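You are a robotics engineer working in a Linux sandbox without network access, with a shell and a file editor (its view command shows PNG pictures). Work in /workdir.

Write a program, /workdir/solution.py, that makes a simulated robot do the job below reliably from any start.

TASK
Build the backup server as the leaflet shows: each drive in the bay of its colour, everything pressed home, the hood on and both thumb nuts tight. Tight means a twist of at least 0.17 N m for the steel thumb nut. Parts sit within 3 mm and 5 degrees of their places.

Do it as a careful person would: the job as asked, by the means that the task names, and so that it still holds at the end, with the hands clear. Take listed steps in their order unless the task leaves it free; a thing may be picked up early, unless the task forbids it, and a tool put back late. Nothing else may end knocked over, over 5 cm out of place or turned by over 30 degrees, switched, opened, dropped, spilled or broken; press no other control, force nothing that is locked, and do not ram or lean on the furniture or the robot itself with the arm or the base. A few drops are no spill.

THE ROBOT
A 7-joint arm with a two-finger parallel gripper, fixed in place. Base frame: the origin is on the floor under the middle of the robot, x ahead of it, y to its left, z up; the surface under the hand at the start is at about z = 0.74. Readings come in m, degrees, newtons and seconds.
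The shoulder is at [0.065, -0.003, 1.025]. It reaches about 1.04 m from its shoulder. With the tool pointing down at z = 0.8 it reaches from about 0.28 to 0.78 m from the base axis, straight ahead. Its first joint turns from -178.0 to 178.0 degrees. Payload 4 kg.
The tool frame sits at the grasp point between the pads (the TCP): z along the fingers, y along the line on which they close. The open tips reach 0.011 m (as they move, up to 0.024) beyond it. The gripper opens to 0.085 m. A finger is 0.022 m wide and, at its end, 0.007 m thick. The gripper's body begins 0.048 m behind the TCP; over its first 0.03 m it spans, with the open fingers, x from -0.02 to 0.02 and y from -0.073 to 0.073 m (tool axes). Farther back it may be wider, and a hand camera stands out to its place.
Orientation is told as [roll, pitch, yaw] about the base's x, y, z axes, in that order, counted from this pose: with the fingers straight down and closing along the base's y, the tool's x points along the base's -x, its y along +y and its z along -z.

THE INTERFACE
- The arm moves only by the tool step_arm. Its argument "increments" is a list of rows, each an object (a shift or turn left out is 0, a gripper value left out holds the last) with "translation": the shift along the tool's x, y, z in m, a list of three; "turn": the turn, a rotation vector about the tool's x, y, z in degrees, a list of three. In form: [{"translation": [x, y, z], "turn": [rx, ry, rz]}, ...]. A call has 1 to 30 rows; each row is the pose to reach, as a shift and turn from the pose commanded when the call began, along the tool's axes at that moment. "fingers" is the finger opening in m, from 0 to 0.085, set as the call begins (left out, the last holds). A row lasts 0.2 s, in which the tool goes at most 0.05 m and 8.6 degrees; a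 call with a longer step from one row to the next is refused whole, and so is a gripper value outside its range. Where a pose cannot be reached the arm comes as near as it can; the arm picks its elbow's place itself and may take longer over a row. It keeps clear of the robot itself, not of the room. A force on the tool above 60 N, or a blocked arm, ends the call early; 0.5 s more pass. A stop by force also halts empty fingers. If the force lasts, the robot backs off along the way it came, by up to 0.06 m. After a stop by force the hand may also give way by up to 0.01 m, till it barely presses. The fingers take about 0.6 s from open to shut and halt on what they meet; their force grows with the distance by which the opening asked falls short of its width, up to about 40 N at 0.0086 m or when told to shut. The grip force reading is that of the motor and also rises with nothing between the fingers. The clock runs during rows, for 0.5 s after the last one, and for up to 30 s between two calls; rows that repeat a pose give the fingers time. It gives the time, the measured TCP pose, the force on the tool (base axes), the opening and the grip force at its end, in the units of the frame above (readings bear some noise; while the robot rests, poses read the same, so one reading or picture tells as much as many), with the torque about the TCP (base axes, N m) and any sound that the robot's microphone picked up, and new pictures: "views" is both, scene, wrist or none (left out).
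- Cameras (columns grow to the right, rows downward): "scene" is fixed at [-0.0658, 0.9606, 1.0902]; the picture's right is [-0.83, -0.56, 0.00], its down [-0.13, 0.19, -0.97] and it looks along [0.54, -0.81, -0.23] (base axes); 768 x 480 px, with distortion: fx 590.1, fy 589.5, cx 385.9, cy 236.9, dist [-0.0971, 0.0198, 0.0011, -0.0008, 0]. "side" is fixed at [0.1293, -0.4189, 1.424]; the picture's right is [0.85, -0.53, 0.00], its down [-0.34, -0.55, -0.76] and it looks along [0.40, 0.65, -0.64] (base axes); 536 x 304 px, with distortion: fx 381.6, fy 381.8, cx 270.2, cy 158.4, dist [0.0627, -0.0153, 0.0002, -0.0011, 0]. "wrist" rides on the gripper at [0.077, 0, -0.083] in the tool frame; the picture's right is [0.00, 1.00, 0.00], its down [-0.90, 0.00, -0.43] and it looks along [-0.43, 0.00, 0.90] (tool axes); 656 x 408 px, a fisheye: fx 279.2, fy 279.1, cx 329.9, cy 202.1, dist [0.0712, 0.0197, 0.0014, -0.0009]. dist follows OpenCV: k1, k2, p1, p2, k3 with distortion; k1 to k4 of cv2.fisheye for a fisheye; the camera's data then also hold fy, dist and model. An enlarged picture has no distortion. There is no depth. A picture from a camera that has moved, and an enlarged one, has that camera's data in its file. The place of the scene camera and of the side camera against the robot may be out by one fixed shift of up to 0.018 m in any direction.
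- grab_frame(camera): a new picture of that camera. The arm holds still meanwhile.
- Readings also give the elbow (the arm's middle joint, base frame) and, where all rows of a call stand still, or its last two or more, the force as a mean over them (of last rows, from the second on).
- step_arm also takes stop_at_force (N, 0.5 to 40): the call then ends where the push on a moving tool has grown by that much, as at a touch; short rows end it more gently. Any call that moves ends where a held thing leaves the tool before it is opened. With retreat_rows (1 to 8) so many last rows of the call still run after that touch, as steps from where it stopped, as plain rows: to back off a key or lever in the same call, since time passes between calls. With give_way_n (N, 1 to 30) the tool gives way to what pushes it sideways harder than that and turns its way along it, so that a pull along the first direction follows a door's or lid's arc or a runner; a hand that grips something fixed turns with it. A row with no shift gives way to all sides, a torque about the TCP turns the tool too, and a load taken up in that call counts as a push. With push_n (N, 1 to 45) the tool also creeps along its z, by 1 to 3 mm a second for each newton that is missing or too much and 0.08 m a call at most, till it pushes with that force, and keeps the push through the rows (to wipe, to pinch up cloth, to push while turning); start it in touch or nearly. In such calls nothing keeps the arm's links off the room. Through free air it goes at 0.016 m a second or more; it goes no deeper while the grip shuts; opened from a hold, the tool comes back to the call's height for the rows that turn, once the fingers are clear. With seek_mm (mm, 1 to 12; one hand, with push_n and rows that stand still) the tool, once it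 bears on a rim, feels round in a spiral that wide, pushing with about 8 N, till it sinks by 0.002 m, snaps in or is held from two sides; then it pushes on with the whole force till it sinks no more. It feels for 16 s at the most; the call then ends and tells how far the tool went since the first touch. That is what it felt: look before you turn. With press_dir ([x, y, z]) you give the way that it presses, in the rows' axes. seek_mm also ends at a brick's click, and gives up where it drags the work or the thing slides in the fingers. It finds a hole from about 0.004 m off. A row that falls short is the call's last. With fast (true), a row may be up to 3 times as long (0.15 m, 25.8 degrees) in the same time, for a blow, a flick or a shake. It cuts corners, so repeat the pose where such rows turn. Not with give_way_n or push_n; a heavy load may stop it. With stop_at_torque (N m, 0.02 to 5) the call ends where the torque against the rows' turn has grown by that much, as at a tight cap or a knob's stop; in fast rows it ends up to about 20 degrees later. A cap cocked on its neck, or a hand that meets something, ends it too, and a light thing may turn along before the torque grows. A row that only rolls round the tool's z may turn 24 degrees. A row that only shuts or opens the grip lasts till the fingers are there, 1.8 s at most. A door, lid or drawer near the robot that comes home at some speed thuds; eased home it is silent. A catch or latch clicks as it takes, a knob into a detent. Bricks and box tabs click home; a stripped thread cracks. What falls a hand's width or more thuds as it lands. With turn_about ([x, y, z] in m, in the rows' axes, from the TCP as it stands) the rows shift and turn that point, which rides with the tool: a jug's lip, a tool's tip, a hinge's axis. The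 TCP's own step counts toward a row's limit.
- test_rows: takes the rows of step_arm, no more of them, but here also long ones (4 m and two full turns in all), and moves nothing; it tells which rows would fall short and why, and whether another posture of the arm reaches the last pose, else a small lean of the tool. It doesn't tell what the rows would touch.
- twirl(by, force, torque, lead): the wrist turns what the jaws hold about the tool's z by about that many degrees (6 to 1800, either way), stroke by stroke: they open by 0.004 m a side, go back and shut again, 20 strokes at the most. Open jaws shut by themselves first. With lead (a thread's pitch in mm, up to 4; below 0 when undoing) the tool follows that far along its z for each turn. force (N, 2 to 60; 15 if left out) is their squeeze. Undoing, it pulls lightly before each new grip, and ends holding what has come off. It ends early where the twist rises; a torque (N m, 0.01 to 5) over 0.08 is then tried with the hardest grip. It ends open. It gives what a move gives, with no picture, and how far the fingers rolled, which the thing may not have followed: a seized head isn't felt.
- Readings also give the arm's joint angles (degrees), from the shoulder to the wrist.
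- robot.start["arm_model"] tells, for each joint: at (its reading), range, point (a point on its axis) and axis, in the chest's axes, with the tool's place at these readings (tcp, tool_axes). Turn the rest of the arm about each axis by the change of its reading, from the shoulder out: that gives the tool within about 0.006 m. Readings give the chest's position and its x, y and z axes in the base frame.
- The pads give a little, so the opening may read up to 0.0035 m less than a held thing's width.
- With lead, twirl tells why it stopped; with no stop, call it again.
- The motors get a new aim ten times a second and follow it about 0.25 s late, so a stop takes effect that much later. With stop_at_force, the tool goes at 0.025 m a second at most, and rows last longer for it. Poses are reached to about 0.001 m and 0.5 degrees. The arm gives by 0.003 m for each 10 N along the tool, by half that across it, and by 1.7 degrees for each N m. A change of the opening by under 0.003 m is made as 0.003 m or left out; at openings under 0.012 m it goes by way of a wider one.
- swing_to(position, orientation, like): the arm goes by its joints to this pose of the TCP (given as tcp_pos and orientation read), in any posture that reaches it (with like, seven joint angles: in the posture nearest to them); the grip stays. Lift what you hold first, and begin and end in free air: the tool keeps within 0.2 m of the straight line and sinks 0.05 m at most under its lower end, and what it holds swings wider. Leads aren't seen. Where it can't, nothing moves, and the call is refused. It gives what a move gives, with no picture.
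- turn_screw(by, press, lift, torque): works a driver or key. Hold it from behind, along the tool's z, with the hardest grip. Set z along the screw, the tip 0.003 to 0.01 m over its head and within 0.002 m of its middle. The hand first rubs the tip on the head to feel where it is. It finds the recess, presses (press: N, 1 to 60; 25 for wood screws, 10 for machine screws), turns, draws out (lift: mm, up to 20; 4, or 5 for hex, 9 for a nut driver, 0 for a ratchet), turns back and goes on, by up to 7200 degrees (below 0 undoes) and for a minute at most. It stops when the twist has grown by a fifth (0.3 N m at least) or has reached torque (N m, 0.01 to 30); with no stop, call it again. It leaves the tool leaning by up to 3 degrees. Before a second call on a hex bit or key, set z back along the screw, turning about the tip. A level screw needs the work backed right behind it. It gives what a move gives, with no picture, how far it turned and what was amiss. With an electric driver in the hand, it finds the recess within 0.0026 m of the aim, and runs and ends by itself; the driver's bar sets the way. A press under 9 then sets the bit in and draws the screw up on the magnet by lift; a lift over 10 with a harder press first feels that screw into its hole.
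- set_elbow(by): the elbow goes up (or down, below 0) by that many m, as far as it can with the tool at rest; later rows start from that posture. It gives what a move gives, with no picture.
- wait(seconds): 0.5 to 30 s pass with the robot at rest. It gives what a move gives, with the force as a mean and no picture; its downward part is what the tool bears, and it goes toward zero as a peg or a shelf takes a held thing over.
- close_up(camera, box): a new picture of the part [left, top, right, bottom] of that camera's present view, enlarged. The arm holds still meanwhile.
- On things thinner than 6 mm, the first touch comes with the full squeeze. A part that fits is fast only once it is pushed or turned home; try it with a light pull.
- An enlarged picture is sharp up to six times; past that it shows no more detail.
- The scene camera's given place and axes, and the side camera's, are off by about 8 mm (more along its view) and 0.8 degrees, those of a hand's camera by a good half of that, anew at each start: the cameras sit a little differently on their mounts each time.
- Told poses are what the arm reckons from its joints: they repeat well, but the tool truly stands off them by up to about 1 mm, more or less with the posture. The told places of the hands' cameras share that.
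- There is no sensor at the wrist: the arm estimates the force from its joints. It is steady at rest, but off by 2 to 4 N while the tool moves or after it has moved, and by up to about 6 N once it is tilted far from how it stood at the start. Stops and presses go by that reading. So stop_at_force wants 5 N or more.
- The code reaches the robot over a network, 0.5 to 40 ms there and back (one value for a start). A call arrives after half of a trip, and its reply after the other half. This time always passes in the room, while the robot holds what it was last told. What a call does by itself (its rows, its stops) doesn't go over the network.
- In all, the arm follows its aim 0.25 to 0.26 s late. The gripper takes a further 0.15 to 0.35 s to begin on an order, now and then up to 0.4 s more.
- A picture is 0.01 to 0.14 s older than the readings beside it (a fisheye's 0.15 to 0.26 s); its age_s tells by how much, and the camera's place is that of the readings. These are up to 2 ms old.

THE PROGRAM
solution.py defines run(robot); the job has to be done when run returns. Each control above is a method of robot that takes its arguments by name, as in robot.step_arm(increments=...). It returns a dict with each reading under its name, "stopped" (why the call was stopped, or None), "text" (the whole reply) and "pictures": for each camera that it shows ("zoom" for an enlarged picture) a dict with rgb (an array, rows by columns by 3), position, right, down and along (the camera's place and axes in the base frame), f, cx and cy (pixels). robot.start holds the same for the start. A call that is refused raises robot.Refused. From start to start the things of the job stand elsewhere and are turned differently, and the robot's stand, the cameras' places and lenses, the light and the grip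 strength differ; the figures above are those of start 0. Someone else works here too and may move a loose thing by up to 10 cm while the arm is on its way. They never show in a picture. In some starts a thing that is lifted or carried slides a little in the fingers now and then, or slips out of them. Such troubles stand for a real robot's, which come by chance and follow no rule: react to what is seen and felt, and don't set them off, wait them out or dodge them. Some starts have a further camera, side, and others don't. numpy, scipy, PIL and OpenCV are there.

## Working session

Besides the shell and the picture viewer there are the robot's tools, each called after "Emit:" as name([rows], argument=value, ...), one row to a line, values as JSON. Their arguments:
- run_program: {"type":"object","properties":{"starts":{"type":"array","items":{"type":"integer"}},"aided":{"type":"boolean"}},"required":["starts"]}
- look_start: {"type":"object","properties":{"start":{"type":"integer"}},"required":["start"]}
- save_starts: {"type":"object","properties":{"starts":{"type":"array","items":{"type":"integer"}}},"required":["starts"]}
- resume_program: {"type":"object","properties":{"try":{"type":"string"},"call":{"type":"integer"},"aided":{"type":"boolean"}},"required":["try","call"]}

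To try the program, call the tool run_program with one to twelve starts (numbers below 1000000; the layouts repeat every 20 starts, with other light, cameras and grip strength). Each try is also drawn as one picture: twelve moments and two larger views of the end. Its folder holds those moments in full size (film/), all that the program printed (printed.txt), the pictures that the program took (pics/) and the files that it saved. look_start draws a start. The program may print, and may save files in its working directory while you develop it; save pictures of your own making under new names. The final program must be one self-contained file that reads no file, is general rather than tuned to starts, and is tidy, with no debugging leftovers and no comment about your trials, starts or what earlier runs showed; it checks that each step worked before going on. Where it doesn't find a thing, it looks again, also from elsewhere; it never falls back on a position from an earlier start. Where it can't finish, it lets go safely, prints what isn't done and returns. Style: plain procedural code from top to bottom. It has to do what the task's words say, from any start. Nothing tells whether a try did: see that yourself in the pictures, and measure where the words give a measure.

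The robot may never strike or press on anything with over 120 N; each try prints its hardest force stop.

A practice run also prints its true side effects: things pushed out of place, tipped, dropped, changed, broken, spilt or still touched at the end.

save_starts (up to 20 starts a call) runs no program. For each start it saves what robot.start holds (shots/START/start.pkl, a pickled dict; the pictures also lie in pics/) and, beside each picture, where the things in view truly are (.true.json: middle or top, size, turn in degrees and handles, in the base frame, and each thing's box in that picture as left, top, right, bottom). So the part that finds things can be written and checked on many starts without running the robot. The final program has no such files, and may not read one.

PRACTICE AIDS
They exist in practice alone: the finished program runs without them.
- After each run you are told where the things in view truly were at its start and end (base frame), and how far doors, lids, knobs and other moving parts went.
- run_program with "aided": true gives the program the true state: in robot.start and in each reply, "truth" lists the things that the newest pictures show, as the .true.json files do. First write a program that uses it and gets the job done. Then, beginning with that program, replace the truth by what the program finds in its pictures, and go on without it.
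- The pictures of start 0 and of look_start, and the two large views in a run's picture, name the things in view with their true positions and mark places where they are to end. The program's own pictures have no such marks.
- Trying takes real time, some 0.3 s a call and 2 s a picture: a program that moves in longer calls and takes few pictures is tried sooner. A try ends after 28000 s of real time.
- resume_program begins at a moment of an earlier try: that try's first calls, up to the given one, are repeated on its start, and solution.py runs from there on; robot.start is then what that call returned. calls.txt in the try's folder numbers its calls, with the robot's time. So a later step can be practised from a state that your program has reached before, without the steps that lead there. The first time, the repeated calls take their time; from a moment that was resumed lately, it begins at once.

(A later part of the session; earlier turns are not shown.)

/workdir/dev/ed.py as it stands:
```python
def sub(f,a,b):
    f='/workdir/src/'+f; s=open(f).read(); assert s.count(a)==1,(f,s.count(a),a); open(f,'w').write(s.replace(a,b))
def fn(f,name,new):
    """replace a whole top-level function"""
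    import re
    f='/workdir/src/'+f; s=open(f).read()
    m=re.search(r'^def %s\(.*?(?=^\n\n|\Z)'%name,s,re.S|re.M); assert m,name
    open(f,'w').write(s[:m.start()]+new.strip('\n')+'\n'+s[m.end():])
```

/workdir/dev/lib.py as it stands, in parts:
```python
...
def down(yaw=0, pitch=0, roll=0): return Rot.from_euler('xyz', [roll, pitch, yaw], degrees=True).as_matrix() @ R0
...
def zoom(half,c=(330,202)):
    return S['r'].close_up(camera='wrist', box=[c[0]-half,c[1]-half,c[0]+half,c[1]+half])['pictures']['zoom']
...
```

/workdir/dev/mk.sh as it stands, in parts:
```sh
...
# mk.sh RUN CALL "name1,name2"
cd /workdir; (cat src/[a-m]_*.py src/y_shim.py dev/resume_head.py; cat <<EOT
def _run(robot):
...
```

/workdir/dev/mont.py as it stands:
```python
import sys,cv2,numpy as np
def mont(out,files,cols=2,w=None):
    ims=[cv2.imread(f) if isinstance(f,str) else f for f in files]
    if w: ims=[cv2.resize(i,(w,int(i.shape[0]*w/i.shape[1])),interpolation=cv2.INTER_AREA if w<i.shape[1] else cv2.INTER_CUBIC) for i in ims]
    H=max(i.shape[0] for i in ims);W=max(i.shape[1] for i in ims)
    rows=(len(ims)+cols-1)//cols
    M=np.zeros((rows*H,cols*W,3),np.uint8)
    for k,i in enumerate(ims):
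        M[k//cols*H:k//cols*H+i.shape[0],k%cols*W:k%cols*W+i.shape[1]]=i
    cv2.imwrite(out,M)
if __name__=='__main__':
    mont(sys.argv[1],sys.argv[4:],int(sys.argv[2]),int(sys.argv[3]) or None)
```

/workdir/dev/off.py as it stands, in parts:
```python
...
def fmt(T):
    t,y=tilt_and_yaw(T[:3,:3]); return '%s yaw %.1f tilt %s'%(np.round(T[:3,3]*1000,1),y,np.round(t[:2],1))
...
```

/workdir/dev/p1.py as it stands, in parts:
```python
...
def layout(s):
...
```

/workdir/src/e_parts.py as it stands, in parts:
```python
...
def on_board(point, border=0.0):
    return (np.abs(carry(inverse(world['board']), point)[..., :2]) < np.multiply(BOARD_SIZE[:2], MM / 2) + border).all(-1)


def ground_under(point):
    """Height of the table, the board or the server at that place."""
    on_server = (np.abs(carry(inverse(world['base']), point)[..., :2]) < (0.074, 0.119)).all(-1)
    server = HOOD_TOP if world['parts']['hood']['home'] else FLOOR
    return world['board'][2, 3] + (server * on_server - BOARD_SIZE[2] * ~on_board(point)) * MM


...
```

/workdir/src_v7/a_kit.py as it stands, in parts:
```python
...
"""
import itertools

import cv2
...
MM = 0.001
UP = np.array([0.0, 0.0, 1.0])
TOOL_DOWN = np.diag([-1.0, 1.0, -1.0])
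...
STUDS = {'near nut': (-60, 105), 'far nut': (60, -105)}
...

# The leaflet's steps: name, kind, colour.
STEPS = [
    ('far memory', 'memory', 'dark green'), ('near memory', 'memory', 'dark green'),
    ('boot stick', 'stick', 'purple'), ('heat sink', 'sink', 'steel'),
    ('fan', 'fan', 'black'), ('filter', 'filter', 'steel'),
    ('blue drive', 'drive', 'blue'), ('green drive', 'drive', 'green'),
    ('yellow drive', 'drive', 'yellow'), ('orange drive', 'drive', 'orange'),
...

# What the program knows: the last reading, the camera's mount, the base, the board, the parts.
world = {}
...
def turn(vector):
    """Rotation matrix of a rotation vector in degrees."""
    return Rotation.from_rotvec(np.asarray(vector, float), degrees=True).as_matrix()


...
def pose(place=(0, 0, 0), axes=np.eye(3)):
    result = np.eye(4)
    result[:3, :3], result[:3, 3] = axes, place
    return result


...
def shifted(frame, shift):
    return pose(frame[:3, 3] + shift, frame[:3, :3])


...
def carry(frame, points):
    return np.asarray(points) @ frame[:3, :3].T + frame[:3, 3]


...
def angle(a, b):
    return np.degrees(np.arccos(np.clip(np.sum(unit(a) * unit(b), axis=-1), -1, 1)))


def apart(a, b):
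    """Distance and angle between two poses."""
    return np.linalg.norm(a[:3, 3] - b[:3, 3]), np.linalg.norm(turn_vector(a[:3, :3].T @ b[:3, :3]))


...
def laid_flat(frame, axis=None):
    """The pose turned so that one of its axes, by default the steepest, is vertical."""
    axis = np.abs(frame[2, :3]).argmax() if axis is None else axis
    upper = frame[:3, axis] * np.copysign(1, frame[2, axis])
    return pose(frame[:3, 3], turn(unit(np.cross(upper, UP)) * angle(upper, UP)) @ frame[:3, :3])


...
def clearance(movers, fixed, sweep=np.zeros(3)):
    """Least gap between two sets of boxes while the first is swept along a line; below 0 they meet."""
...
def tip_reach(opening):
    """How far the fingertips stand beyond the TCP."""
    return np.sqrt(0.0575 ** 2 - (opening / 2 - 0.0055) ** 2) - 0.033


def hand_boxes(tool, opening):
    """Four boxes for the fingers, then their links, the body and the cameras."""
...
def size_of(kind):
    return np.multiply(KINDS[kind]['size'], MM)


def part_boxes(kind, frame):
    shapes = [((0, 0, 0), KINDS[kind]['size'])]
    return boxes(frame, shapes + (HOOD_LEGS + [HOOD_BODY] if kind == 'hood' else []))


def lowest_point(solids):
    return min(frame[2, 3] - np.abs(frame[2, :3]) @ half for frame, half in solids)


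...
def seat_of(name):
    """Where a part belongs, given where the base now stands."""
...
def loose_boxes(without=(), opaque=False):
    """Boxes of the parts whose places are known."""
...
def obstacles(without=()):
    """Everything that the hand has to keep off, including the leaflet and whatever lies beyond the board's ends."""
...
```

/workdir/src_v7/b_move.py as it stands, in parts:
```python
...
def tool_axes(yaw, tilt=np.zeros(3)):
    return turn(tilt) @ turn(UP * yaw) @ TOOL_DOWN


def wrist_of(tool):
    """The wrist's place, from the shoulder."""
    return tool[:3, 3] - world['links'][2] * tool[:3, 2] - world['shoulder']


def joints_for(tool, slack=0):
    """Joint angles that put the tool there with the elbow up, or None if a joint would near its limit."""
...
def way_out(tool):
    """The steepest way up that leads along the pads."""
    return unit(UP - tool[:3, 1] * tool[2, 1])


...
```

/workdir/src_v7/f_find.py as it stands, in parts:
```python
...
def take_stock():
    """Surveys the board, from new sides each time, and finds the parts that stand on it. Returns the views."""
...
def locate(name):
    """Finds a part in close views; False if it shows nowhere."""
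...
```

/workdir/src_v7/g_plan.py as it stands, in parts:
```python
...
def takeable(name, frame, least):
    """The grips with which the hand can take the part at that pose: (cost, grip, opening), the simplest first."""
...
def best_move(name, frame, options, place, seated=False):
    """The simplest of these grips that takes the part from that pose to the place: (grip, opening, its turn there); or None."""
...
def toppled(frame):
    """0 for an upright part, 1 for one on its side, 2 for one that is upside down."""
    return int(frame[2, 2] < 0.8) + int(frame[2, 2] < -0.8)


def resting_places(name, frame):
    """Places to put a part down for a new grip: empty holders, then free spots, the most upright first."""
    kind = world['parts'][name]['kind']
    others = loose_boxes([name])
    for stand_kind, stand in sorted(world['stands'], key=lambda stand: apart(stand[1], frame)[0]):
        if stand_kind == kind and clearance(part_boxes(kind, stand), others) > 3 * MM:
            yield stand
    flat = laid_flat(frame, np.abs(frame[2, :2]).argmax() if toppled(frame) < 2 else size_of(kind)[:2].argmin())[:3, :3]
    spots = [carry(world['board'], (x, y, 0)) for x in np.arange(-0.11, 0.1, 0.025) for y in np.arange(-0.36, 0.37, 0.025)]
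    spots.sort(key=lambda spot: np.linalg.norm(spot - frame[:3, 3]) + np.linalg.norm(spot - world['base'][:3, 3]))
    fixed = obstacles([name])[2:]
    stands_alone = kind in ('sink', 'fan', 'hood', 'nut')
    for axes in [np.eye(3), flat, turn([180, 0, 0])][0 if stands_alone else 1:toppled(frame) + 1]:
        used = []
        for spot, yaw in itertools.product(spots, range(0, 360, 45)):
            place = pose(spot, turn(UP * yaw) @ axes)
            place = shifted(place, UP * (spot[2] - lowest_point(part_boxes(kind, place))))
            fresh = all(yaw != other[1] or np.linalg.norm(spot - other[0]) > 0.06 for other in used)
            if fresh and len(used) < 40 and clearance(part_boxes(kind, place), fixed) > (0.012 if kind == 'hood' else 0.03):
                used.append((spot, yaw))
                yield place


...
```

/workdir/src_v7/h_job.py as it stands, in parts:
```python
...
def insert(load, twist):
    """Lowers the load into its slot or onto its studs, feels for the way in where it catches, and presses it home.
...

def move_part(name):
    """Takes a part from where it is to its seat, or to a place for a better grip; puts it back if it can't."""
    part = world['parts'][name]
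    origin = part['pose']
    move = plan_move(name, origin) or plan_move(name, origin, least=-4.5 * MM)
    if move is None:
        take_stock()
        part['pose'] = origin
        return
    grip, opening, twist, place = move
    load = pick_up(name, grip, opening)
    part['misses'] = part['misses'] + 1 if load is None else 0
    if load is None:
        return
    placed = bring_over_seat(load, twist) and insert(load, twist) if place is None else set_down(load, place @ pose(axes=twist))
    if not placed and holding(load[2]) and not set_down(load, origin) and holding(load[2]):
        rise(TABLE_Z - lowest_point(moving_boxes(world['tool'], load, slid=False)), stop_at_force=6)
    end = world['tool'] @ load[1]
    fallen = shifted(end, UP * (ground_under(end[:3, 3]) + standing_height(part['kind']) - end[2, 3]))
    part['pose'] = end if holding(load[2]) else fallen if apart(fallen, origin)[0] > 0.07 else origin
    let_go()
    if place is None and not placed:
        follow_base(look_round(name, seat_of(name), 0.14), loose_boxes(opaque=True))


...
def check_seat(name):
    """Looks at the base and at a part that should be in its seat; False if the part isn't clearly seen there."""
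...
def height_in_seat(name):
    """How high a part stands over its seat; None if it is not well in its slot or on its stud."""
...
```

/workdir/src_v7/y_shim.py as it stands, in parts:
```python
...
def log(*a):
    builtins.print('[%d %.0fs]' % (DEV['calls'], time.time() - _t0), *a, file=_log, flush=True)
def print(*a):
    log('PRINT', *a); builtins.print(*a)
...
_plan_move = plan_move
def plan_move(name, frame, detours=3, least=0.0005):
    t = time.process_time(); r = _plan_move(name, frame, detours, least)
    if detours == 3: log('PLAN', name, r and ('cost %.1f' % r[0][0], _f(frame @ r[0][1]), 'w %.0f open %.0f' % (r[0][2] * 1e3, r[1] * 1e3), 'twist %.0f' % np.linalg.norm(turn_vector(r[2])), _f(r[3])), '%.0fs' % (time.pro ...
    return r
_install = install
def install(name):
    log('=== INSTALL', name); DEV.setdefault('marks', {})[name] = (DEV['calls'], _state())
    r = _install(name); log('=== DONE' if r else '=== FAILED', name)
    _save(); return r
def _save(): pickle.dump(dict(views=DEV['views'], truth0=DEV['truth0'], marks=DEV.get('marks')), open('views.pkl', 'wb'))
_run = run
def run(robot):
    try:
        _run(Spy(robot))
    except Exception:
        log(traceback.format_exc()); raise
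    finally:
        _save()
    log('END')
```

```bash
cd /workdir; cat > dev/p5.py <<'EOF'
exec(open('/workdir/dev/p4.py').read().split('for least')[0])
o=takeable(name,fr,-.0045)
for place in resting_places(name,fr):
    m=best_move(name,fr,o,place)
    s=''
    if m:
        f2=place@pose(axes=m[2]); o2=takeable(name,f2,0.0005)
        d=best_move(name,f2,o2,seat_of(name),True)
        h=[bool(best_move(name,f2,o2,p)) for p in resting_places(name,f2) if toppled(p)<1]
        s='w%.0f takeable %d leans %s direct %s holder %s'%(m[0][2]*1e3,len(o2),sorted({int(round(angle((f2@g[1])[:3,2],-UP))) for c,g,_ in o2 if g[2]<.02}),bool(d),h)
    print((place[:3,3]*1e3).round(),place[:3,2].round(1),bool(m),s)
EOF
python dev/p5.py
```

```text
[[-0.012  0.999  0.051  0.443]
 [-0.225 -0.052  0.973  0.161]
 [ 0.974  0.     0.225  0.785]
 [ 0.     0.     0.     1.   ]]
[ 400. -105.  770.] [0. 0. 1.] False 
[375. 145. 753.] [ 0.1  1.  -0. ] True w18 takeable 27 leans [0, 15, 45] direct False holder [False]
[375. 145. 753.] [-0.7  0.7 -0. ] True w44 takeable 19 leans [0, 15] direct False holder [False]
[375. 145. 753.] [-1.   0.1 -0. ] True w44 takeable 63 leans [0, 15] direct False holder [False]
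[375. 145. 753.] [-0.7 -0.7 -0. ] True w44 takeable 41 leans [0] direct False holder [False]
[375. 145. 753.] [-0.1 -1.  -0. ] True w44 takeable 31 leans [0, 15, 30, 38] direct False holder [False]
[375. 145. 753.] [ 0.7 -0.7 -0. ] True w44 takeable 24 leans [0, 15, 30] direct False holder [False]
[375. 145. 753.] [ 1.  -0.1 -0. ] True w44 takeable 66 leans [0, 15, 30] direct False holder [False]
[375. 145. 753.] [ 0.7  0.7 -0. ] True w44 takeable 41 leans [0] direct False holder [False]
[400.  70. 753.] [-0.7  0.7 -0. ] True w44 takeable 48 leans [0, 15, 30, 38, 45, 52] direct False holder [False]
[400.  70. 753.] [ 0.7 -0.7 -0. ] True w44 takeable 41 leans [0, 15, 30, 45] direct False holder [False]
[450.  45. 753.] [ 0.1  1.  -0. ] True w44 takeable 14 leans [30, 38, 45] direct False holder [False]
[450.  45. 753.] [-1.   0.1 -0. ] True w18 takeable 6 leans [0] direct False holder [False]
[450.  45. 753.] [-0.7 -0.7 -0. ] True w44 takeable 39 leans [0] direct False holder [False]
[450.  45. 753.] [-0.1 -1.  -0. ] False 
[450.  45. 753.] [ 1.  -0.1 -0. ] True w18 takeable 6 leans [0] direct False holder [False]
[450.  45. 753.] [ 0.7  0.7 -0. ] True w44 takeable 39 leans [0] direct False holder [False]
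[375.  70. 753.] [ 0.1  1.  -0. ] True w44 takeable 36 leans [0, 15, 30, 38, 45] direct False holder [False]
[375.  70. 753.] [-1.   0.1 -0. ] True w44 takeable 51 leans [0, 15] direct False holder [False]
[375.  70. 753.] [-0.7 -0.7 -0. ] True w44 takeable 54 leans [0, 15] direct False holder [False]
[375.  70. 753.] [-0.1 -1.  -0. ] True w44 takeable 38 leans [0, 15, 30, 38, 45] direct False holder [False]
[375.  70. 753.] [ 1.  -0.1 -0. ] True w44 takeable 51 leans [0, 15] direct False holder [False]
[375.  70. 753.] [ 0.7  0.7 -0. ] True w44 takeable 57 leans [0, 15, 30] direct False holder [False]
[350. 320. 753.] [-0.7 -0.7 -0. ] True w44 takeable 72 leans [0] direct False holder [False]
[350. 320. 753.] [ 0.7  0.7 -0. ] True w44 takeable 72 leans [0] direct False holder [False]
[375. 345. 753.] [ 0.1  1.  -0. ] True w18 takeable 69 leans [0, 15, 30, 38, 45] direct False holder [False]
[375. 345. 753.] [-0.7  0.7 -0. ] True w44 takeable 39 leans [0, 15, 30, 38, 45, 52, 60] direct False holder [False]
[375. 345. 753.] [-1.   0.1 -0. ] True w18 takeable 84 leans [0, 15, 30, 38, 45, 52] direct False holder [False]
[375. 345. 753.] [-0.1 -1.  -0. ] True w44 takeable 60 leans [0, 15, 30, 45] direct False holder [False]
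[375. 345. 753.] [ 0.7 -0.7 -0. ] True w18 takeable 18 leans [0, 15, 45] direct False holder [False]
[375. 345. 753.] [ 1.  -0.1 -0. ] True w44 takeable 69 leans [0, 15, 45] direct False holder [False]
[400. 395. 753.] [-0.7 -0.7 -0. ] False 
[400. 395. 753.] [ 0.7  0.7 -0. ] False 
[400. 420. 753.] [ 0.1  1.  -0. ] False 
[400. 420. 753.] [-0.7  0.7 -0. ] True w18 takeable 38 leans [15, 30, 38, 45, 52, 60] direct False holder [False]
[400. 420. 753.] [-1.   0.1 -0. ] True w18 takeable 33 leans [15, 30, 38, 45, 52, 60] direct False holder [False]
[400. 420. 753.] [-0.1 -1.  -0. ] True w44 takeable 36 leans [] direct False holder [False]
[400. 420. 753.] [ 0.7 -0.7 -0. ] True w18 takeable 18 leans [15, 45] direct False holder [False]
[400. 420. 753.] [ 1.  -0.1 -0. ] True w18 takeable 12 leans [15, 45] direct False holder [False]
[350. 445. 753.] [-0.7 -0.7 -0. ] True w44 takeable 67 leans [0, 15] direct False holder [False]
[350. 445. 753.] [ 0.7  0.7 -0. ] True w44 takeable 67 leans [0, 15] direct False holder [False]
```

```bash
cd /workdir; cat > dev/p6.py <<'EOF'
exec(open('/workdir/dev/p4.py').read().split('for least')[0])
def why(goal,label):
    fixed=obstacles([name])
    for yaw in (0,90,180,270):
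        out=[]
        for lean in (22,30,38,45,52,60,-22,-30,-38,-45,-52,-60):
            axes=tool_axes(yaw)@turn([0,lean,0]); w=np.abs(axes[:,1])@size_of('stick')
            tips=UP*(0.022-0.6*.017)+axes[:,2]*.4*.017
            tool=goal@pose(tips-axes[:,2]*tip_reach(w),axes)
            j=joints_for(tool,slack=99); ok=joints_for(tool) is not None
            c=clearance(hand_boxes(tool,w+.004),fixed,way_out(tool)*.12)
            out.append('%d:%s%s'%(lean,'' if ok else 'J'+('span%.2f'%np.linalg.norm(wrist_of(tool)) if j is None else str(j[4:].astype(int).tolist())),'' if c>.0005 else 'C%.0f'%(c*1e3)))
        print(label,yaw,'w%.0f'%(w*1e3),' '.join(out))
why(seat_of(name),'seat'); why(world['stands'][-1][1],'holder')
EOF
python dev/p6.py; cat dev/p1.py
```

```text
[[-0.012  0.999  0.051  0.443]
 [-0.225 -0.052  0.973  0.161]
 [ 0.974  0.     0.225  0.785]
 [ 0.     0.     0.     1.   ]]
seat 0 w18 22:J[-5, 71, 167] 30:J[-6, 82, 168]C-6 38:J[-8, 92, 169]C-8 45:J[-9, 102, 169]C-25 52:J[-10, 112, 168]C-26 60:J[-12, 123, 167]C-25 -22:J[68, 10, 86] -30:J[126, 18, 24] -38:Jspan0.25 -45:Jspan0.22 -52:Jspan0.20 -60:Jspan0.19
seat 90 w9 22: 30: 38: 45: 52: 60:C-18 -22: -30: -38: -45: -52: -60:C-10
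seat 180 w18 22:J[68, 10, -93] 30:J[126, 18, -155] 38:Jspan0.25 45:Jspan0.22 52:Jspan0.20 60:Jspan0.19 -22:C-10 -30:C-10 -38:C-9 -45:C-25 -52:J[-10, 112, -11]C-26 -60:J[-12, 123, -12]C-25
seat 270 w9 22: 30: 38: 45: 52: 60:C-10 -22: -30: -38: -45: -52:C-10 -60:C-18
holder 0 w18 22:J[5, 58, -170] 30:J[6, 69, -171] 38:J[6, 79, -172]C-8 45:J[7, 88, -172]C-10 52:J[7, 97, -172]C-22 60:J[8, 107, -172]C-31 -22:Jspan0.25 -30:Jspan0.21 -38:Jspan0.17 -45:Jspan0.15 -52:Jspan0.14 -60:Jspan0.14
holder 90 w9 22: 30: 38: 45:J[59, 50, -165]C-1 52:J[59, 56, -170]C-11 60:J[59, 62, -173]C-15 -22: -30: -38:C-10 -45:C-10 -52:C-12 -60:C-32
holder 180 w18 22:Jspan0.25 30:Jspan0.21 38:Jspan0.17 45:Jspan0.15 52:Jspan0.14 60:Jspan0.14 -22:C-8 -30:C-13 -38:C-13 -45:C-23 -52:C-35 -60:C-35
holder 270 w9 22: 30: 38: 45: 52:C-6 60:C-7 -22: -30: -38: -45:C-1 -52:C-11 -60:C-15
# offline planner test on the layouts
exec(open('/workdir/dev/off.py').read())
def layout(s):
    load('runs/017_start23',False); world['mount']=pickle.load(open('runs/017_start23/views.pkl','rb'))['mount']; seen={}
    for f in sorted(glob.glob(f'shots/{s}/pics/*.true.json')):
        for t in json.load(open(f))['things']: seen[(t['name'],tuple(t.get('centre',[0])))]=t
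    b=[t for t in seen.values() if t['name']=='red disk drive'][0]
    world['base']=pose((b['centre'][0]-.035,b['centre'][1]+.227,.748)); world['board']=world['base']@pose((-.05,0,0))
    for t in seen.values():
        k=kind_of(t)
        if not k: continue
        n=[n for n,p in world['parts'].items() if p['kind']==k and p['pose'] is None and (k!='drive' or p['colour'] in t['name'])][0]
        f=tpose(t)
        if t['tilt']: f=pose(f[:3,3],turn([.17*t['tilt']*(t['tilt']>20),-t['tilt'],0]))
        remember(n,f)
    note_stand('fan',world['base']@pose((-.11,-.2,.03)))
if __name__=='__main__':
  for s in map(int,sys.argv[1:]):
    layout(s); out=[]; t0=time.time()
    for n,k,c in STEPS:
        p=world['parts'][n]
        for it in range(3):
            m=plan_move(n,p['pose'])
            if m is None: out.append(n+' NONE'); break
            grip,op,tw,place=m; tool=p['pose']@grip[1]; goal=(seat_of(n) if place is None else place)@pose(axes=tw); held=inverse(grip[1])
            world['reading']['grip_width']=world['opening']=op
            r0=route(pose((.45,.15,1.05),tool_axes(190)),within_reach(shifted(tool,UP*.04)))
            r1=True
            l0,l1=angle(tool[:3,2],-UP),angle((goal@grip[1])[:3,2],-UP)
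            if l0>1 or l1>1 or place is not None or not r0 or not r1 or grip[2]>min(size_of(k)[:2])+.001 or op-grip[2]<.013:
                out.append('%s l%.0f/%.0f w%.0f+%.0f%s%s%s'%(n[:6],l0,l1,grip[2]*1e3,(op-grip[2])*1e3,'' if place is None else ' VIA '+fmt(inverse(world['base'])@goal),'' if r0 else ' NOROUTE0','' if r1 else ' NOROUTE1'))
            p['pose']=goal; p['handled']=True
            if place is None: p['home']=True; break
    print(s,round(time.time()-t0),' | '.join(out),flush=True)
```

```bash
cd /workdir; cat > /tmp/e5.py <<'EOF'
exec(open('/workdir/dev/ed.py').read())
sub('a_kit.py', "import itertools\n", "import functools\nimport itertools\n")
fn('g_plan.py','toppled','''def toppled(kind, frame):
    """0 for an upright part, 1 for one on its narrow side, 2 on its broad side, 3 if it is upside down."""
    if abs(frame[2, 2]) > 0.8:
        return 0 if frame[2, 2] > 0 else 3
    return 2 if np.abs(frame[2, :2]).argmax() == size_of(kind)[:2].argmin() else 1
''')
fn('g_plan.py','resting_places','''def resting_places(name, frame):
    """Places to put a part down for a new grip: empty holders, then free spots, the most upright first."""
    kind = world['parts'][name]['kind']
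    others, fixed = loose_boxes([name]), obstacles([name])[2:]
    places = [stand for stand_kind, stand in sorted(world['stands'], key=lambda stand: apart(stand[1], frame)[0])
              if stand_kind == kind and clearance(part_boxes(kind, stand), others) > 3 * MM]
    spots = [carry(world['board'], (x, y, 0)) for x in np.arange(-0.11, 0.1, 0.025) for y in np.arange(-0.36, 0.37, 0.025)]
    spots.sort(key=lambda spot: np.linalg.norm(spot - frame[:3, 3]) + np.linalg.norm(spot - world['base'][:3, 3]))
    thin, now = size_of(kind)[:2].argmin(), toppled(kind, frame)
    ways = [np.eye(3), laid_flat(frame, 1 - thin)[:3, :3], laid_flat(frame, thin)[:3, :3], turn([180, 0, 0])]
    usable = [kind in ('sink', 'fan', 'hood', 'nut'), now == 1 or now and kind == 'stick', now > 0, now == 3]
    for axes in itertools.compress(ways, usable):
        used = []
        for spot, yaw in itertools.product(spots, range(0, 360, 45)):
            if len(used) < 40 and all(yaw != other[1] or np.linalg.norm(spot - other[0]) > 0.06 for other in used):
                place = pose(spot, turn(UP * yaw) @ axes)
                place = shifted(place, UP * (spot[2] - lowest_point(part_boxes(kind, place))))
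                if clearance(part_boxes(kind, place), fixed) > (0.012 if kind == 'hood' else 0.03):
                    used.append((spot, yaw))
                    places.append(place)
    return places
''')
fn('g_plan.py','plan_move','''def plan_move(name, frame):
    """A grip and a goal for the part at that pose: its seat (None), or else a place from which it gets there.

    On the way from place to place it gets ever more upright. If need be, the hand may brush things as it takes it."""
    kind = world['parts'][name]['kind']
    places = functools.cache(lambda: resting_places(name, frame))
    leads_on = functools.cache(lambda k: first_move(places()[k], toppled(kind, places()[k]), 0.5 * MM) is not None)

    def first_move(start, limit, least):
        options = takeable(name, start, least)
        move = best_move(name, start, options, seat_of(name), seated=True)
        if move or not options:
            return move and (*move, None)
        for k, place in enumerate(places()):
            move = toppled(kind, place) < limit and leads_on(k) and best_move(name, start, options, place)
            if move:
                return (*move, place)
        return None
    return first_move(frame, 4, 0.5 * MM) or first_move(frame, 4, -4.5 * MM)
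''')
sub('h_job.py', "plan_move(name, origin) or plan_move(name, origin, least=-4.5 * MM)", "plan_move(name, origin)")
sub('y_shim.py', """def plan_move(name, frame, detours=3, least=0.0005):
    t = time.process_time(); r = _plan_move(name, frame, detours, least)
    if detours == 3: log(""", """def plan_move(name, frame):
    t = time.process_time(); r = _plan_move(name, frame)
    log(""")
EOF
python /tmp/e5.py; cat > dev/p5.py <<'EOF'
exec(open('/workdir/dev/p4.py').read().split('for least')[0])
for it in range(5):
    t=time.time(); m=plan_move(name,fr)
    print(m and ('w%.0f'%(m[0][2]*1e3),fmt(fr@m[0][1]@pose(axes=TOOL_DOWN)),m[3] is not None and (fmt(m[3]),toppled('stick',m[3]))),'%.0fs'%(time.time()-t))
    if not m or m[3] is None: break
    fr=m[3]@pose(axes=m[2])
EOF
python dev/p5.py; cat dev/p2.py; ls shots
```

```text
[[-0.012  0.999  0.051  0.443]
 [-0.225 -0.052  0.973  0.161]
 [ 0.974  0.     0.225  0.785]
 [ 0.     0.     0.     1.   ]]
('w44', '[442.8 157.1 807.2] yaw 177.0 tilt [13.  -0.7]', ('[350.  320.  752.5] yaw 42.0 tilt [ 60.2 -66.9]', 2)) 24s
('w44', '[339.9 331.3 769.8] yaw 132.0 tilt [-44.6 -40.1]', ('[350. 320. 757.] yaw 177.0 tilt [-89.9   4.7]', 1)) 3s
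('w9', '[351.3 344.3 774.3] yaw -93.0 tilt [-44.9   2.4]', False) 0s
exec(open('/workdir/dev/p1.py').read().split("if __name__")[0])
layout(int(sys.argv[1]))
for n,k,c in STEPS[:11]:
    world['parts'][n].update(pose=seat_of(n),home=True)
f=world['parts']['hood']['pose']; print(fmt(f))
r=[]
for c,g,w in grips('hood',f):
    t=f@g; r.append((np.linalg.norm(wrist_of(t)),angle(t[:3,2],-UP),g[1,3],joints_for(t) is not None))
print(np.round(sorted(r)[:8],3))
print(len(takeable('hood',f)))
0
1
10
11
12
13
14
15
16
17
18
19
2
3
4
5
6
7
8
9
```

```bash
cd /workdir; cat > dev/p7.py <<'EOF'
# planner on random fallen poses: p7.py tag seed names layouts
import sys,os
os.environ['OMP_NUM_THREADS']=os.environ['OPENBLAS_NUM_THREADS']='1'
exec(open('/workdir/dev/p1.py').read().split("if __name__")[0])
import multiprocessing as mp
def stage(s,name):
    layout(s); world['tool']=pose((.45,.15,1.0),tool_axes(180))
    for n,k,c in STEPS:
        if n==name: break
        world['parts'][n].update(pose=seat_of(n),home=True,handled=True)
def fallen(s,name,seed):
    stage(s,name); p=world['parts'][name]; kind=p['kind']; rng=np.random.default_rng([seed,s,len(name)]); p['handled']=True
    a,b=p['pose'][:3,3],seat_of(name)[:3,3]; thin=size_of(kind)[:2].argmin(); fixed=obstacles([name])
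    while True:
        t=rng.random()**1.5; c=a+(b-a)*t+rng.normal(size=3)*.03
        ax=turn(UP*rng.uniform(0,360))@(laid_flat(np.eye(4),thin)[:3,:3] if kind!='nut' and (kind not in('sink','fan') or rng.random()<.7) else turn([180*(kind=='nut' and rng.random()<.5),0,0]))
        f=pose(c,ax); f=shifted(f,UP*(ground_under(c)-lowest_point(part_boxes(kind,f))))
        if clearance(part_boxes(kind,shifted(f,UP*.001)),fixed)>0 and on_board(c,.02): return f
def work(job):
    s,name,seed=job; f=fallen(s,name,seed); world['parts'][name]['pose']=f; t=time.process_time(); out=[]; g=f
    for it in range(5):
        m=plan_move(name,g)
        if m is None: out.append('NONE(take %d)'%len(takeable(name,g,-.0045))); break
        out.append('w%.0f>%s'%(m[0][2]*1e3,'seat' if m[3] is None else toppled(world['parts'][name]['kind'],m[3])))
        if m[3] is None: break
        g=m[3]@pose(axes=m[2]); world['parts'][name]['pose']=g
    else: out.append('LOOP')
    print(s,name,seed,'base',world['base'][:2,3].round(2),'at',((f-world['base'])[:3,3]*1e3).round().astype(int),' '.join(out),'%.0fs'%(time.process_time()-t),flush=True)
if __name__=='__main__':
    jobs=[(s,n,int(seed)) for seed in sys.argv[1].split(',') for n in sys.argv[2].split(',') for s in map(int,sys.argv[3:] or range(20))]
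    with mp.Pool(2) as p: p.map(work,jobs,1)
EOF
timeout 3000 python dev/p7.py 0 "boot stick,near memory,heat sink,fan,filter,blue drive,red drive,near nut,far nut" > v/p7_a.txt 2>&1; wc -l v/p7_a.txt; grep -v ">seat" v/p7_a.txt
```

```text
Still running in the background as job /tmp/bash_jobs.1000/c785bb2df856 (pid 32090).
```

```bash
cd /workdir; cat /tmp/bash_jobs.1000/c785bb2df856/rc 2>/dev/null; wc -l v/p7_a.txt; grep -v ">seat" v/p7_a.txt; cmp solution.py sol_042.py && echo "solution.py is the tested final file"
```

```text
121 v/p7_a.txt
4 boot stick 0 base [0.56 0.28] at [ -99 -242    5] w44>2 NONE(take 69) 38s
6 boot stick 0 base [0.61 0.23] at [-123 -299    5] NONE(take 10) 17s
2 filter 0 base [0.56 0.28] at [ -40 -174    3] NONE(take 0) 1s
13 filter 0 base [0.56 0.23] at [ -39 -173    3] NONE(take 0) 1s
18 filter 0 base [0.66 0.23] at [ -37 -174    3] NONE(take 0) 1s
1 blue drive 0 base [0.61 0.13] at [ 111 -302    8] NONE(take 0) 0s
0 blue drive 0 base [0.51 0.23] at [ 114 -326    8] NONE(take 0) 1s
3 blue drive 0 base [0.56 0.23] at [ 115 -262    8] NONE(take 0) 1s
7 blue drive 0 base [0.51 0.28] at [ -58 -339    8] NONE(take 0) 1s
6 blue drive 0 base [0.61 0.23] at [ 114 -278    8] NONE(take 0) 0s
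9 blue drive 0 base [0.71 0.28] at [ 113 -311    8] NONE(take 0) 0s
11 blue drive 0 base [0.66 0.13] at [ 113 -287    8] NONE(take 0) 0s
12 blue drive 0 base [0.56 0.18] at [ 111 -287    8] NONE(take 0) 1s
13 blue drive 0 base [0.56 0.23] at [ 111 -268    8] NONE(take 0) 1s
14 blue drive 0 base [0.66 0.23] at [ -47 -334    8] NONE(take 0) 0s
10 blue drive 0 base [0.66 0.13] at [ 114 -266    8] NONE(take 0) 0s
16 blue drive 0 base [0.51 0.33] at [ 113 -273    8] NONE(take 0) 1s
17 blue drive 0 base [0.56 0.28] at [ -59 -326    8] NONE(take 0) 1s
18 blue drive 0 base [0.66 0.23] at [ 111 -280    8] NONE(take 0) 0s
19 blue drive 0 base [0.61 0.33] at [ 114 -263    8] NONE(take 0) 0s
1 red drive 0 base [0.61 0.13] at [ 114 -281    8] NONE(take 0) 1s
solution.py is the tested final file
```

```bash
cd /workdir; cat /tmp/bash_jobs.1000/c785bb2df856/rc 2>/dev/null; wc -l v/p7_a.txt; tail -n +121 v/p7_a.txt | cut -c1-100; ps aux | grep p7 | head -5
```

```text
123 v/p7_a.txt
1 red drive 0 base [0.61 0.13] at [ 114 -281    8] NONE(take 0) 1s
2 red drive 0 base [0.56 0.28] at [ 114 -272    8] NONE(take 0) 1s
3 red drive 0 base [0.56 0.23] at [ 57 166   8] NONE(take 0) 1s
agent    32093  0.0  0.0   7696  3240 ?        S    05:07   0:00 timeout 3000 python dev/p7.py 0 boot stick,near memory,heat sink,fan,filter,blue drive,red drive,near nut,far nut
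agent    32460  0.0  0.0   4320  2640 ?        S    05:31   0:00 grep p7
```

```bash
cd /workdir; kill -- -$(cat /tmp/bash_jobs.1000/c785bb2df856/pid); grep -c ">seat" v/p7_a.txt; awk '{print $NF}' v/p7_a.txt | sort -n | tail -5; ls v | head -60; grep -n "STEPS" src/*.py dev/off.py dev/p1.py
```

```text
100
30s
31s
38s
38s
59s
a.png
b.png
c.png
fits.pkl
h2.pkl
hover.pkl
m.png
nuts.png
o1.txt
o2.txt
p1a.txt
p1b.txt
p7_a.txt
q_a.pkl
q_b.pkl
q_c.pkl
q_old.pkl
q_old.txt
recs.pkl
s.png
src/a_kit.py:76:STEPS = [
src/c_look.py:70:                                   misses=0, handled=False, fast=False, home=False) for name, kind, colour in STEPS})
src/h_job.py:277:    for name, _, _ in STEPS:
dev/off.py:14:        reading={'grip_width':.085},parts={name: dict(kind=kind, colour=colour, pose=None, home=False,handled=False,fast=False,looks=0,presses=0,misses=0,refused=[],checked=np.zeros(3)) for name, kind, colour in STEPS})
dev/p1.py:20:    for n,k,c in STEPS:
```

```bash
cd /workdir; python - <<'EOF'
import glob,cv2,os,json
# find a survey picture showing the leaflet
fs=sorted(glob.glob('runs/042_start145/film/*'));print(fs[:20])
print(sorted(glob.glob('pics/*'))[:10], sorted(glob.glob('runs/*/pics/*leaf*'))[:5])
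for r in sorted(glob.glob('runs/00*')): print(r,len(glob.glob(r+'/pics/*zoom.png')))
EOF
```

```text
['runs/042_start145/film/00_0s.png', 'runs/042_start145/film/01_47s.png', 'runs/042_start145/film/02_110s.png', 'runs/042_start145/film/03_164s.png', 'runs/042_start145/film/04_245s.png', 'runs/042_start145/film/05_310s.png', 'runs/042_start145/film/06_429s.png', 'runs/042_start145/film/07_532s.png', 'runs/042_start145/film/08_736s.png', 'runs/042_start145/film/09_1060s.png', 'runs/042_start145/film/10_1177s.png', 'runs/042_start145/film/11_1388s.png']
[] []
runs/002_start0 4
runs/003_start0 6
runs/004_start0 12
runs/005_start16 0
runs/006_start0 13
runs/007_start0 0
runs/008_start0 7
runs/009_start0 4
```

```bash
cd /workdir; python - <<'EOF'
import glob,sys
sys.path.insert(0,'dev')
from mont import mont
fs=sorted(glob.glob('runs/002_start0/pics/*zoom.png'))+sorted(glob.glob('runs/003_start0/pics/*zoom.png'))[:2]
mont('v/m.png',fs,3,520)
EOF
```

```text
(no output)
```

View /workdir/v/m.png

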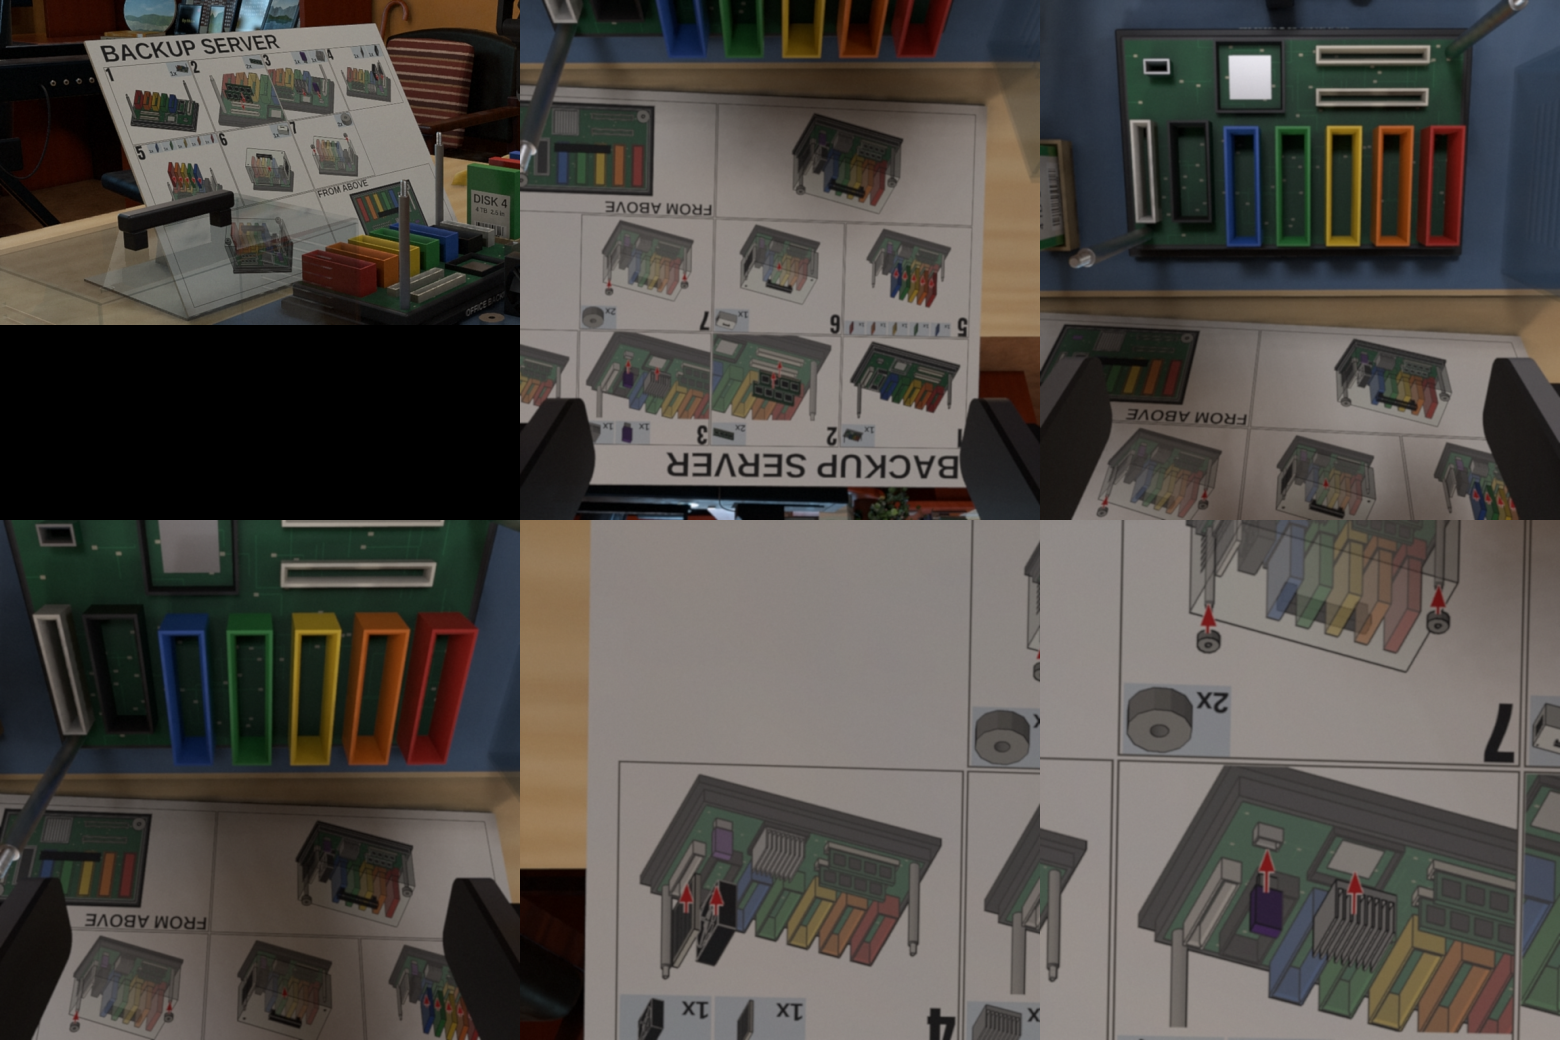

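```bash
cd /workdir; cat > /tmp/e6.py <<'EOF'
exec(open('/workdir/dev/ed.py').read())
s=open('/workdir/src/a_kit.py').read()
a=s.index("# The leaflet's steps"); b=s.index("# What the program knows")
s=s[:a]+'''# The leaflet's steps and their parts: name, kind, colour.
STEPS = [
    [('far memory', 'memory', 'dark green'), ('near memory', 'memory', 'dark green')],
    [('boot stick', 'stick', 'purple'), ('heat sink', 'sink', 'steel')],
    [('fan', 'fan', 'black'), ('filter', 'filter', 'steel')],
    [(colour + ' drive', 'drive', colour) for colour in ('blue', 'green', 'yellow', 'orange', 'red')],
    [('hood', 'hood', 'black')],
    [('near nut', 'nut', 'steel'), ('far nut', 'nut', 'steel')],
]

'''+s[b:]
open('/workdir/src/a_kit.py','w').write(s)
sub('c_look.py', """misses=0, handled=False, fast=False, home=False) for name, kind, colour in STEPS})""",
"""misses=0, handled=False, fast=False, home=False)
                        for step in STEPS for name, kind, colour in step})""")
sub('h_job.py', """    for name, _, _ in STEPS:
        if not install(name):
            break
""", """    for step in STEPS:
        # A part that others of its step hem in gets another turn after them.
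        for name, _, _ in step * 2:
            if not world['parts'][name]['home']:
                install(name)
        if not all(world['parts'][name]['home'] for name, _, _ in step):
            break
""")
sub('h_job.py', '''    """Takes a part from where it is to its seat, or to a place for a better grip; puts it back if it can't."""
    part = world['parts'][name]
    origin = part['pose']
    move = plan_move(name, origin)
    if move is None:
        take_stock()
        part['pose'] = origin
        return
    grip, opening, twist, place = move
''', '''    """Takes a part from where it is to its seat, or to a place for a better grip; puts it back if it can't."""
    part = world['parts'][name]
    origin = part['pose']
''')
sub('h_job.py', "def move_part(name):", "def move_part(name, grip, opening, twist, place):")
fn('h_job.py','install','''def install(name):
    """Brings a part home, whatever happens to it on the way, or stops where that can't be done for now."""
    part, stuck = world['parts'][name], 0
    for _ in range(14):
        if stuck == 3 or not check_seat(name) and not locate(name):
            return
        height, frame = height_in_seat(name), part['pose']
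        if height is not None and part['fast'] and height < min(2 + part['presses'], 5) * MM:
            part.update(home=True, pose=seat_of(name))
            return
        if height is not None and part['presses'] < 4:
            part['presses'] += 1
            (tighten if name in STUDS else press_on_top)(name, height)
        elif move := plan_move(name, frame):
            move_part(name, *move)
        else:
            stuck += 1
            take_stock()
            part['pose'] = frame
''')
fn('g_plan.py','plan_move','''def plan_move(name, frame):
    """A grip and a goal for the part at that pose: its seat (None), or else a place from which it gets there.

    From place to place it gets ever more upright. If need be, the hand may brush things as it takes the part,
    and a fallen part from which no way leads on is just put somewhere else."""
    part = world['parts'][name]
    places = functools.cache(lambda: resting_places(name, frame))
    leads_on = functools.cache(lambda k: first_move(places()[k], toppled(part['kind'], places()[k]), 0.5 * MM))

    def first_move(start, limit, least, anywhere=False):
        options = takeable(name, start, least)
        move = best_move(name, start, options, seat_of(name), seated=True)
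        if move or not options:
            return move and (*move, None)
        for k, place in enumerate(places()):
            suits = apart(place, start)[0] > 0.05 if anywhere else toppled(part['kind'], place) < limit and leads_on(k)
            if suits and (move := best_move(name, start, options, place)):
                return (*move, place)
        return None
    move = first_move(frame, 4, 0.5 * MM) or first_move(frame, 4, -4.5 * MM)
    return move or (first_move(frame, 4, -4.5 * MM, anywhere=True) if part['handled'] else None)
''')
sub('y_shim.py', "r = _install(name); log('=== DONE' if r else '=== FAILED', name)", "_install(name); r = world['parts'][name]['home']; log('=== DONE' if r else '=== FAILED', name)")
EOF
python /tmp/e6.py; sed -i 's/in STEPS/in sum(STEPS,[])/; s/in sum(STEPS,\[\])\[:11\]/in sum(STEPS,[])[:11]/' dev/off.py dev/p1.py dev/p7.py; timeout 550 python dev/p7.py 0 "boot stick" 4 6
```

```text
6 boot stick 0 base [0.61 0.23] at [-123 -299    5] w18>2 w44>2 w44>1 w9>seat 42s
4 boot stick 0 base [0.56 0.28] at [ -99 -242    5] w44>2 w44>1 w44>1 w9>seat 47s
```

```bash
cd /workdir && ls && ls src dev && wc -l src/*.py && diff -rq src src_v7; cmp solution.py sol_042.py
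```

```text
__pycache__
build.sh
dev
final.sh
pics
runs
shots
sol_027.py
sol_033.py
sol_042.py
solution.py
src
src_v1
src_v2
src_v3
src_v4
src_v5
src_v6
src_v7
start0
tab.py
v
dev:
L.sh
e1.py
ed.py
h0.py
h1.py
h2.py
ins.py
lib.py
lift.py
m1.py
m2.py
m3.py
m4.py
m5.py
mk.sh
mont.py
mounts.pkl
n1.py
n2.py
off.py
ok.py
p1.py
p2.py
p3.py
p4.py
p5.py
p6.py
p7.py
pics.py
post.py
q0.py
q1.py
q2.py
q3.py
r1.py
raw.py
resume_head.py
s1.py
sum.py
t1.py
t10.py
t11.py
t12.py
t13.py
t14.py
t15.py
t16.py
t17.py
t18.py
t19.py
t2.py
t20.py
t21.py
t22.py
t23.py
t24.py
t3.py
t4.py
t5.py
t6.py
t7.py
t8.py
t9.py
t_block.py
t_drop.py
t_drop2.py
v1.py
v2.py
v3.py
v4.py
v5.py
v6.py
vis.py

src:
a_kit.py
b_move.py
c_look.py
d_fit.py
e_parts.py
f_find.py
g_plan.py
h_job.py
x_survey.py
y_shim.py
  285 src/a_kit.py
  185 src/b_move.py
   72 src/c_look.py
  330 src/d_fit.py
  379 src/e_parts.py
  103 src/f_find.py
  174 src/g_plan.py
  280 src/h_job.py
   11 src/x_survey.py
   91 src/y_shim.py
 1910 total
Files src/a_kit.py and src_v7/a_kit.py differ
Files src/c_look.py and src_v7/c_look.py differ
Files src/g_plan.py and src_v7/g_plan.py differ
Files src/h_job.py and src_v7/h_job.py differ
Files src/y_shim.py and src_v7/y_shim.py differ
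```

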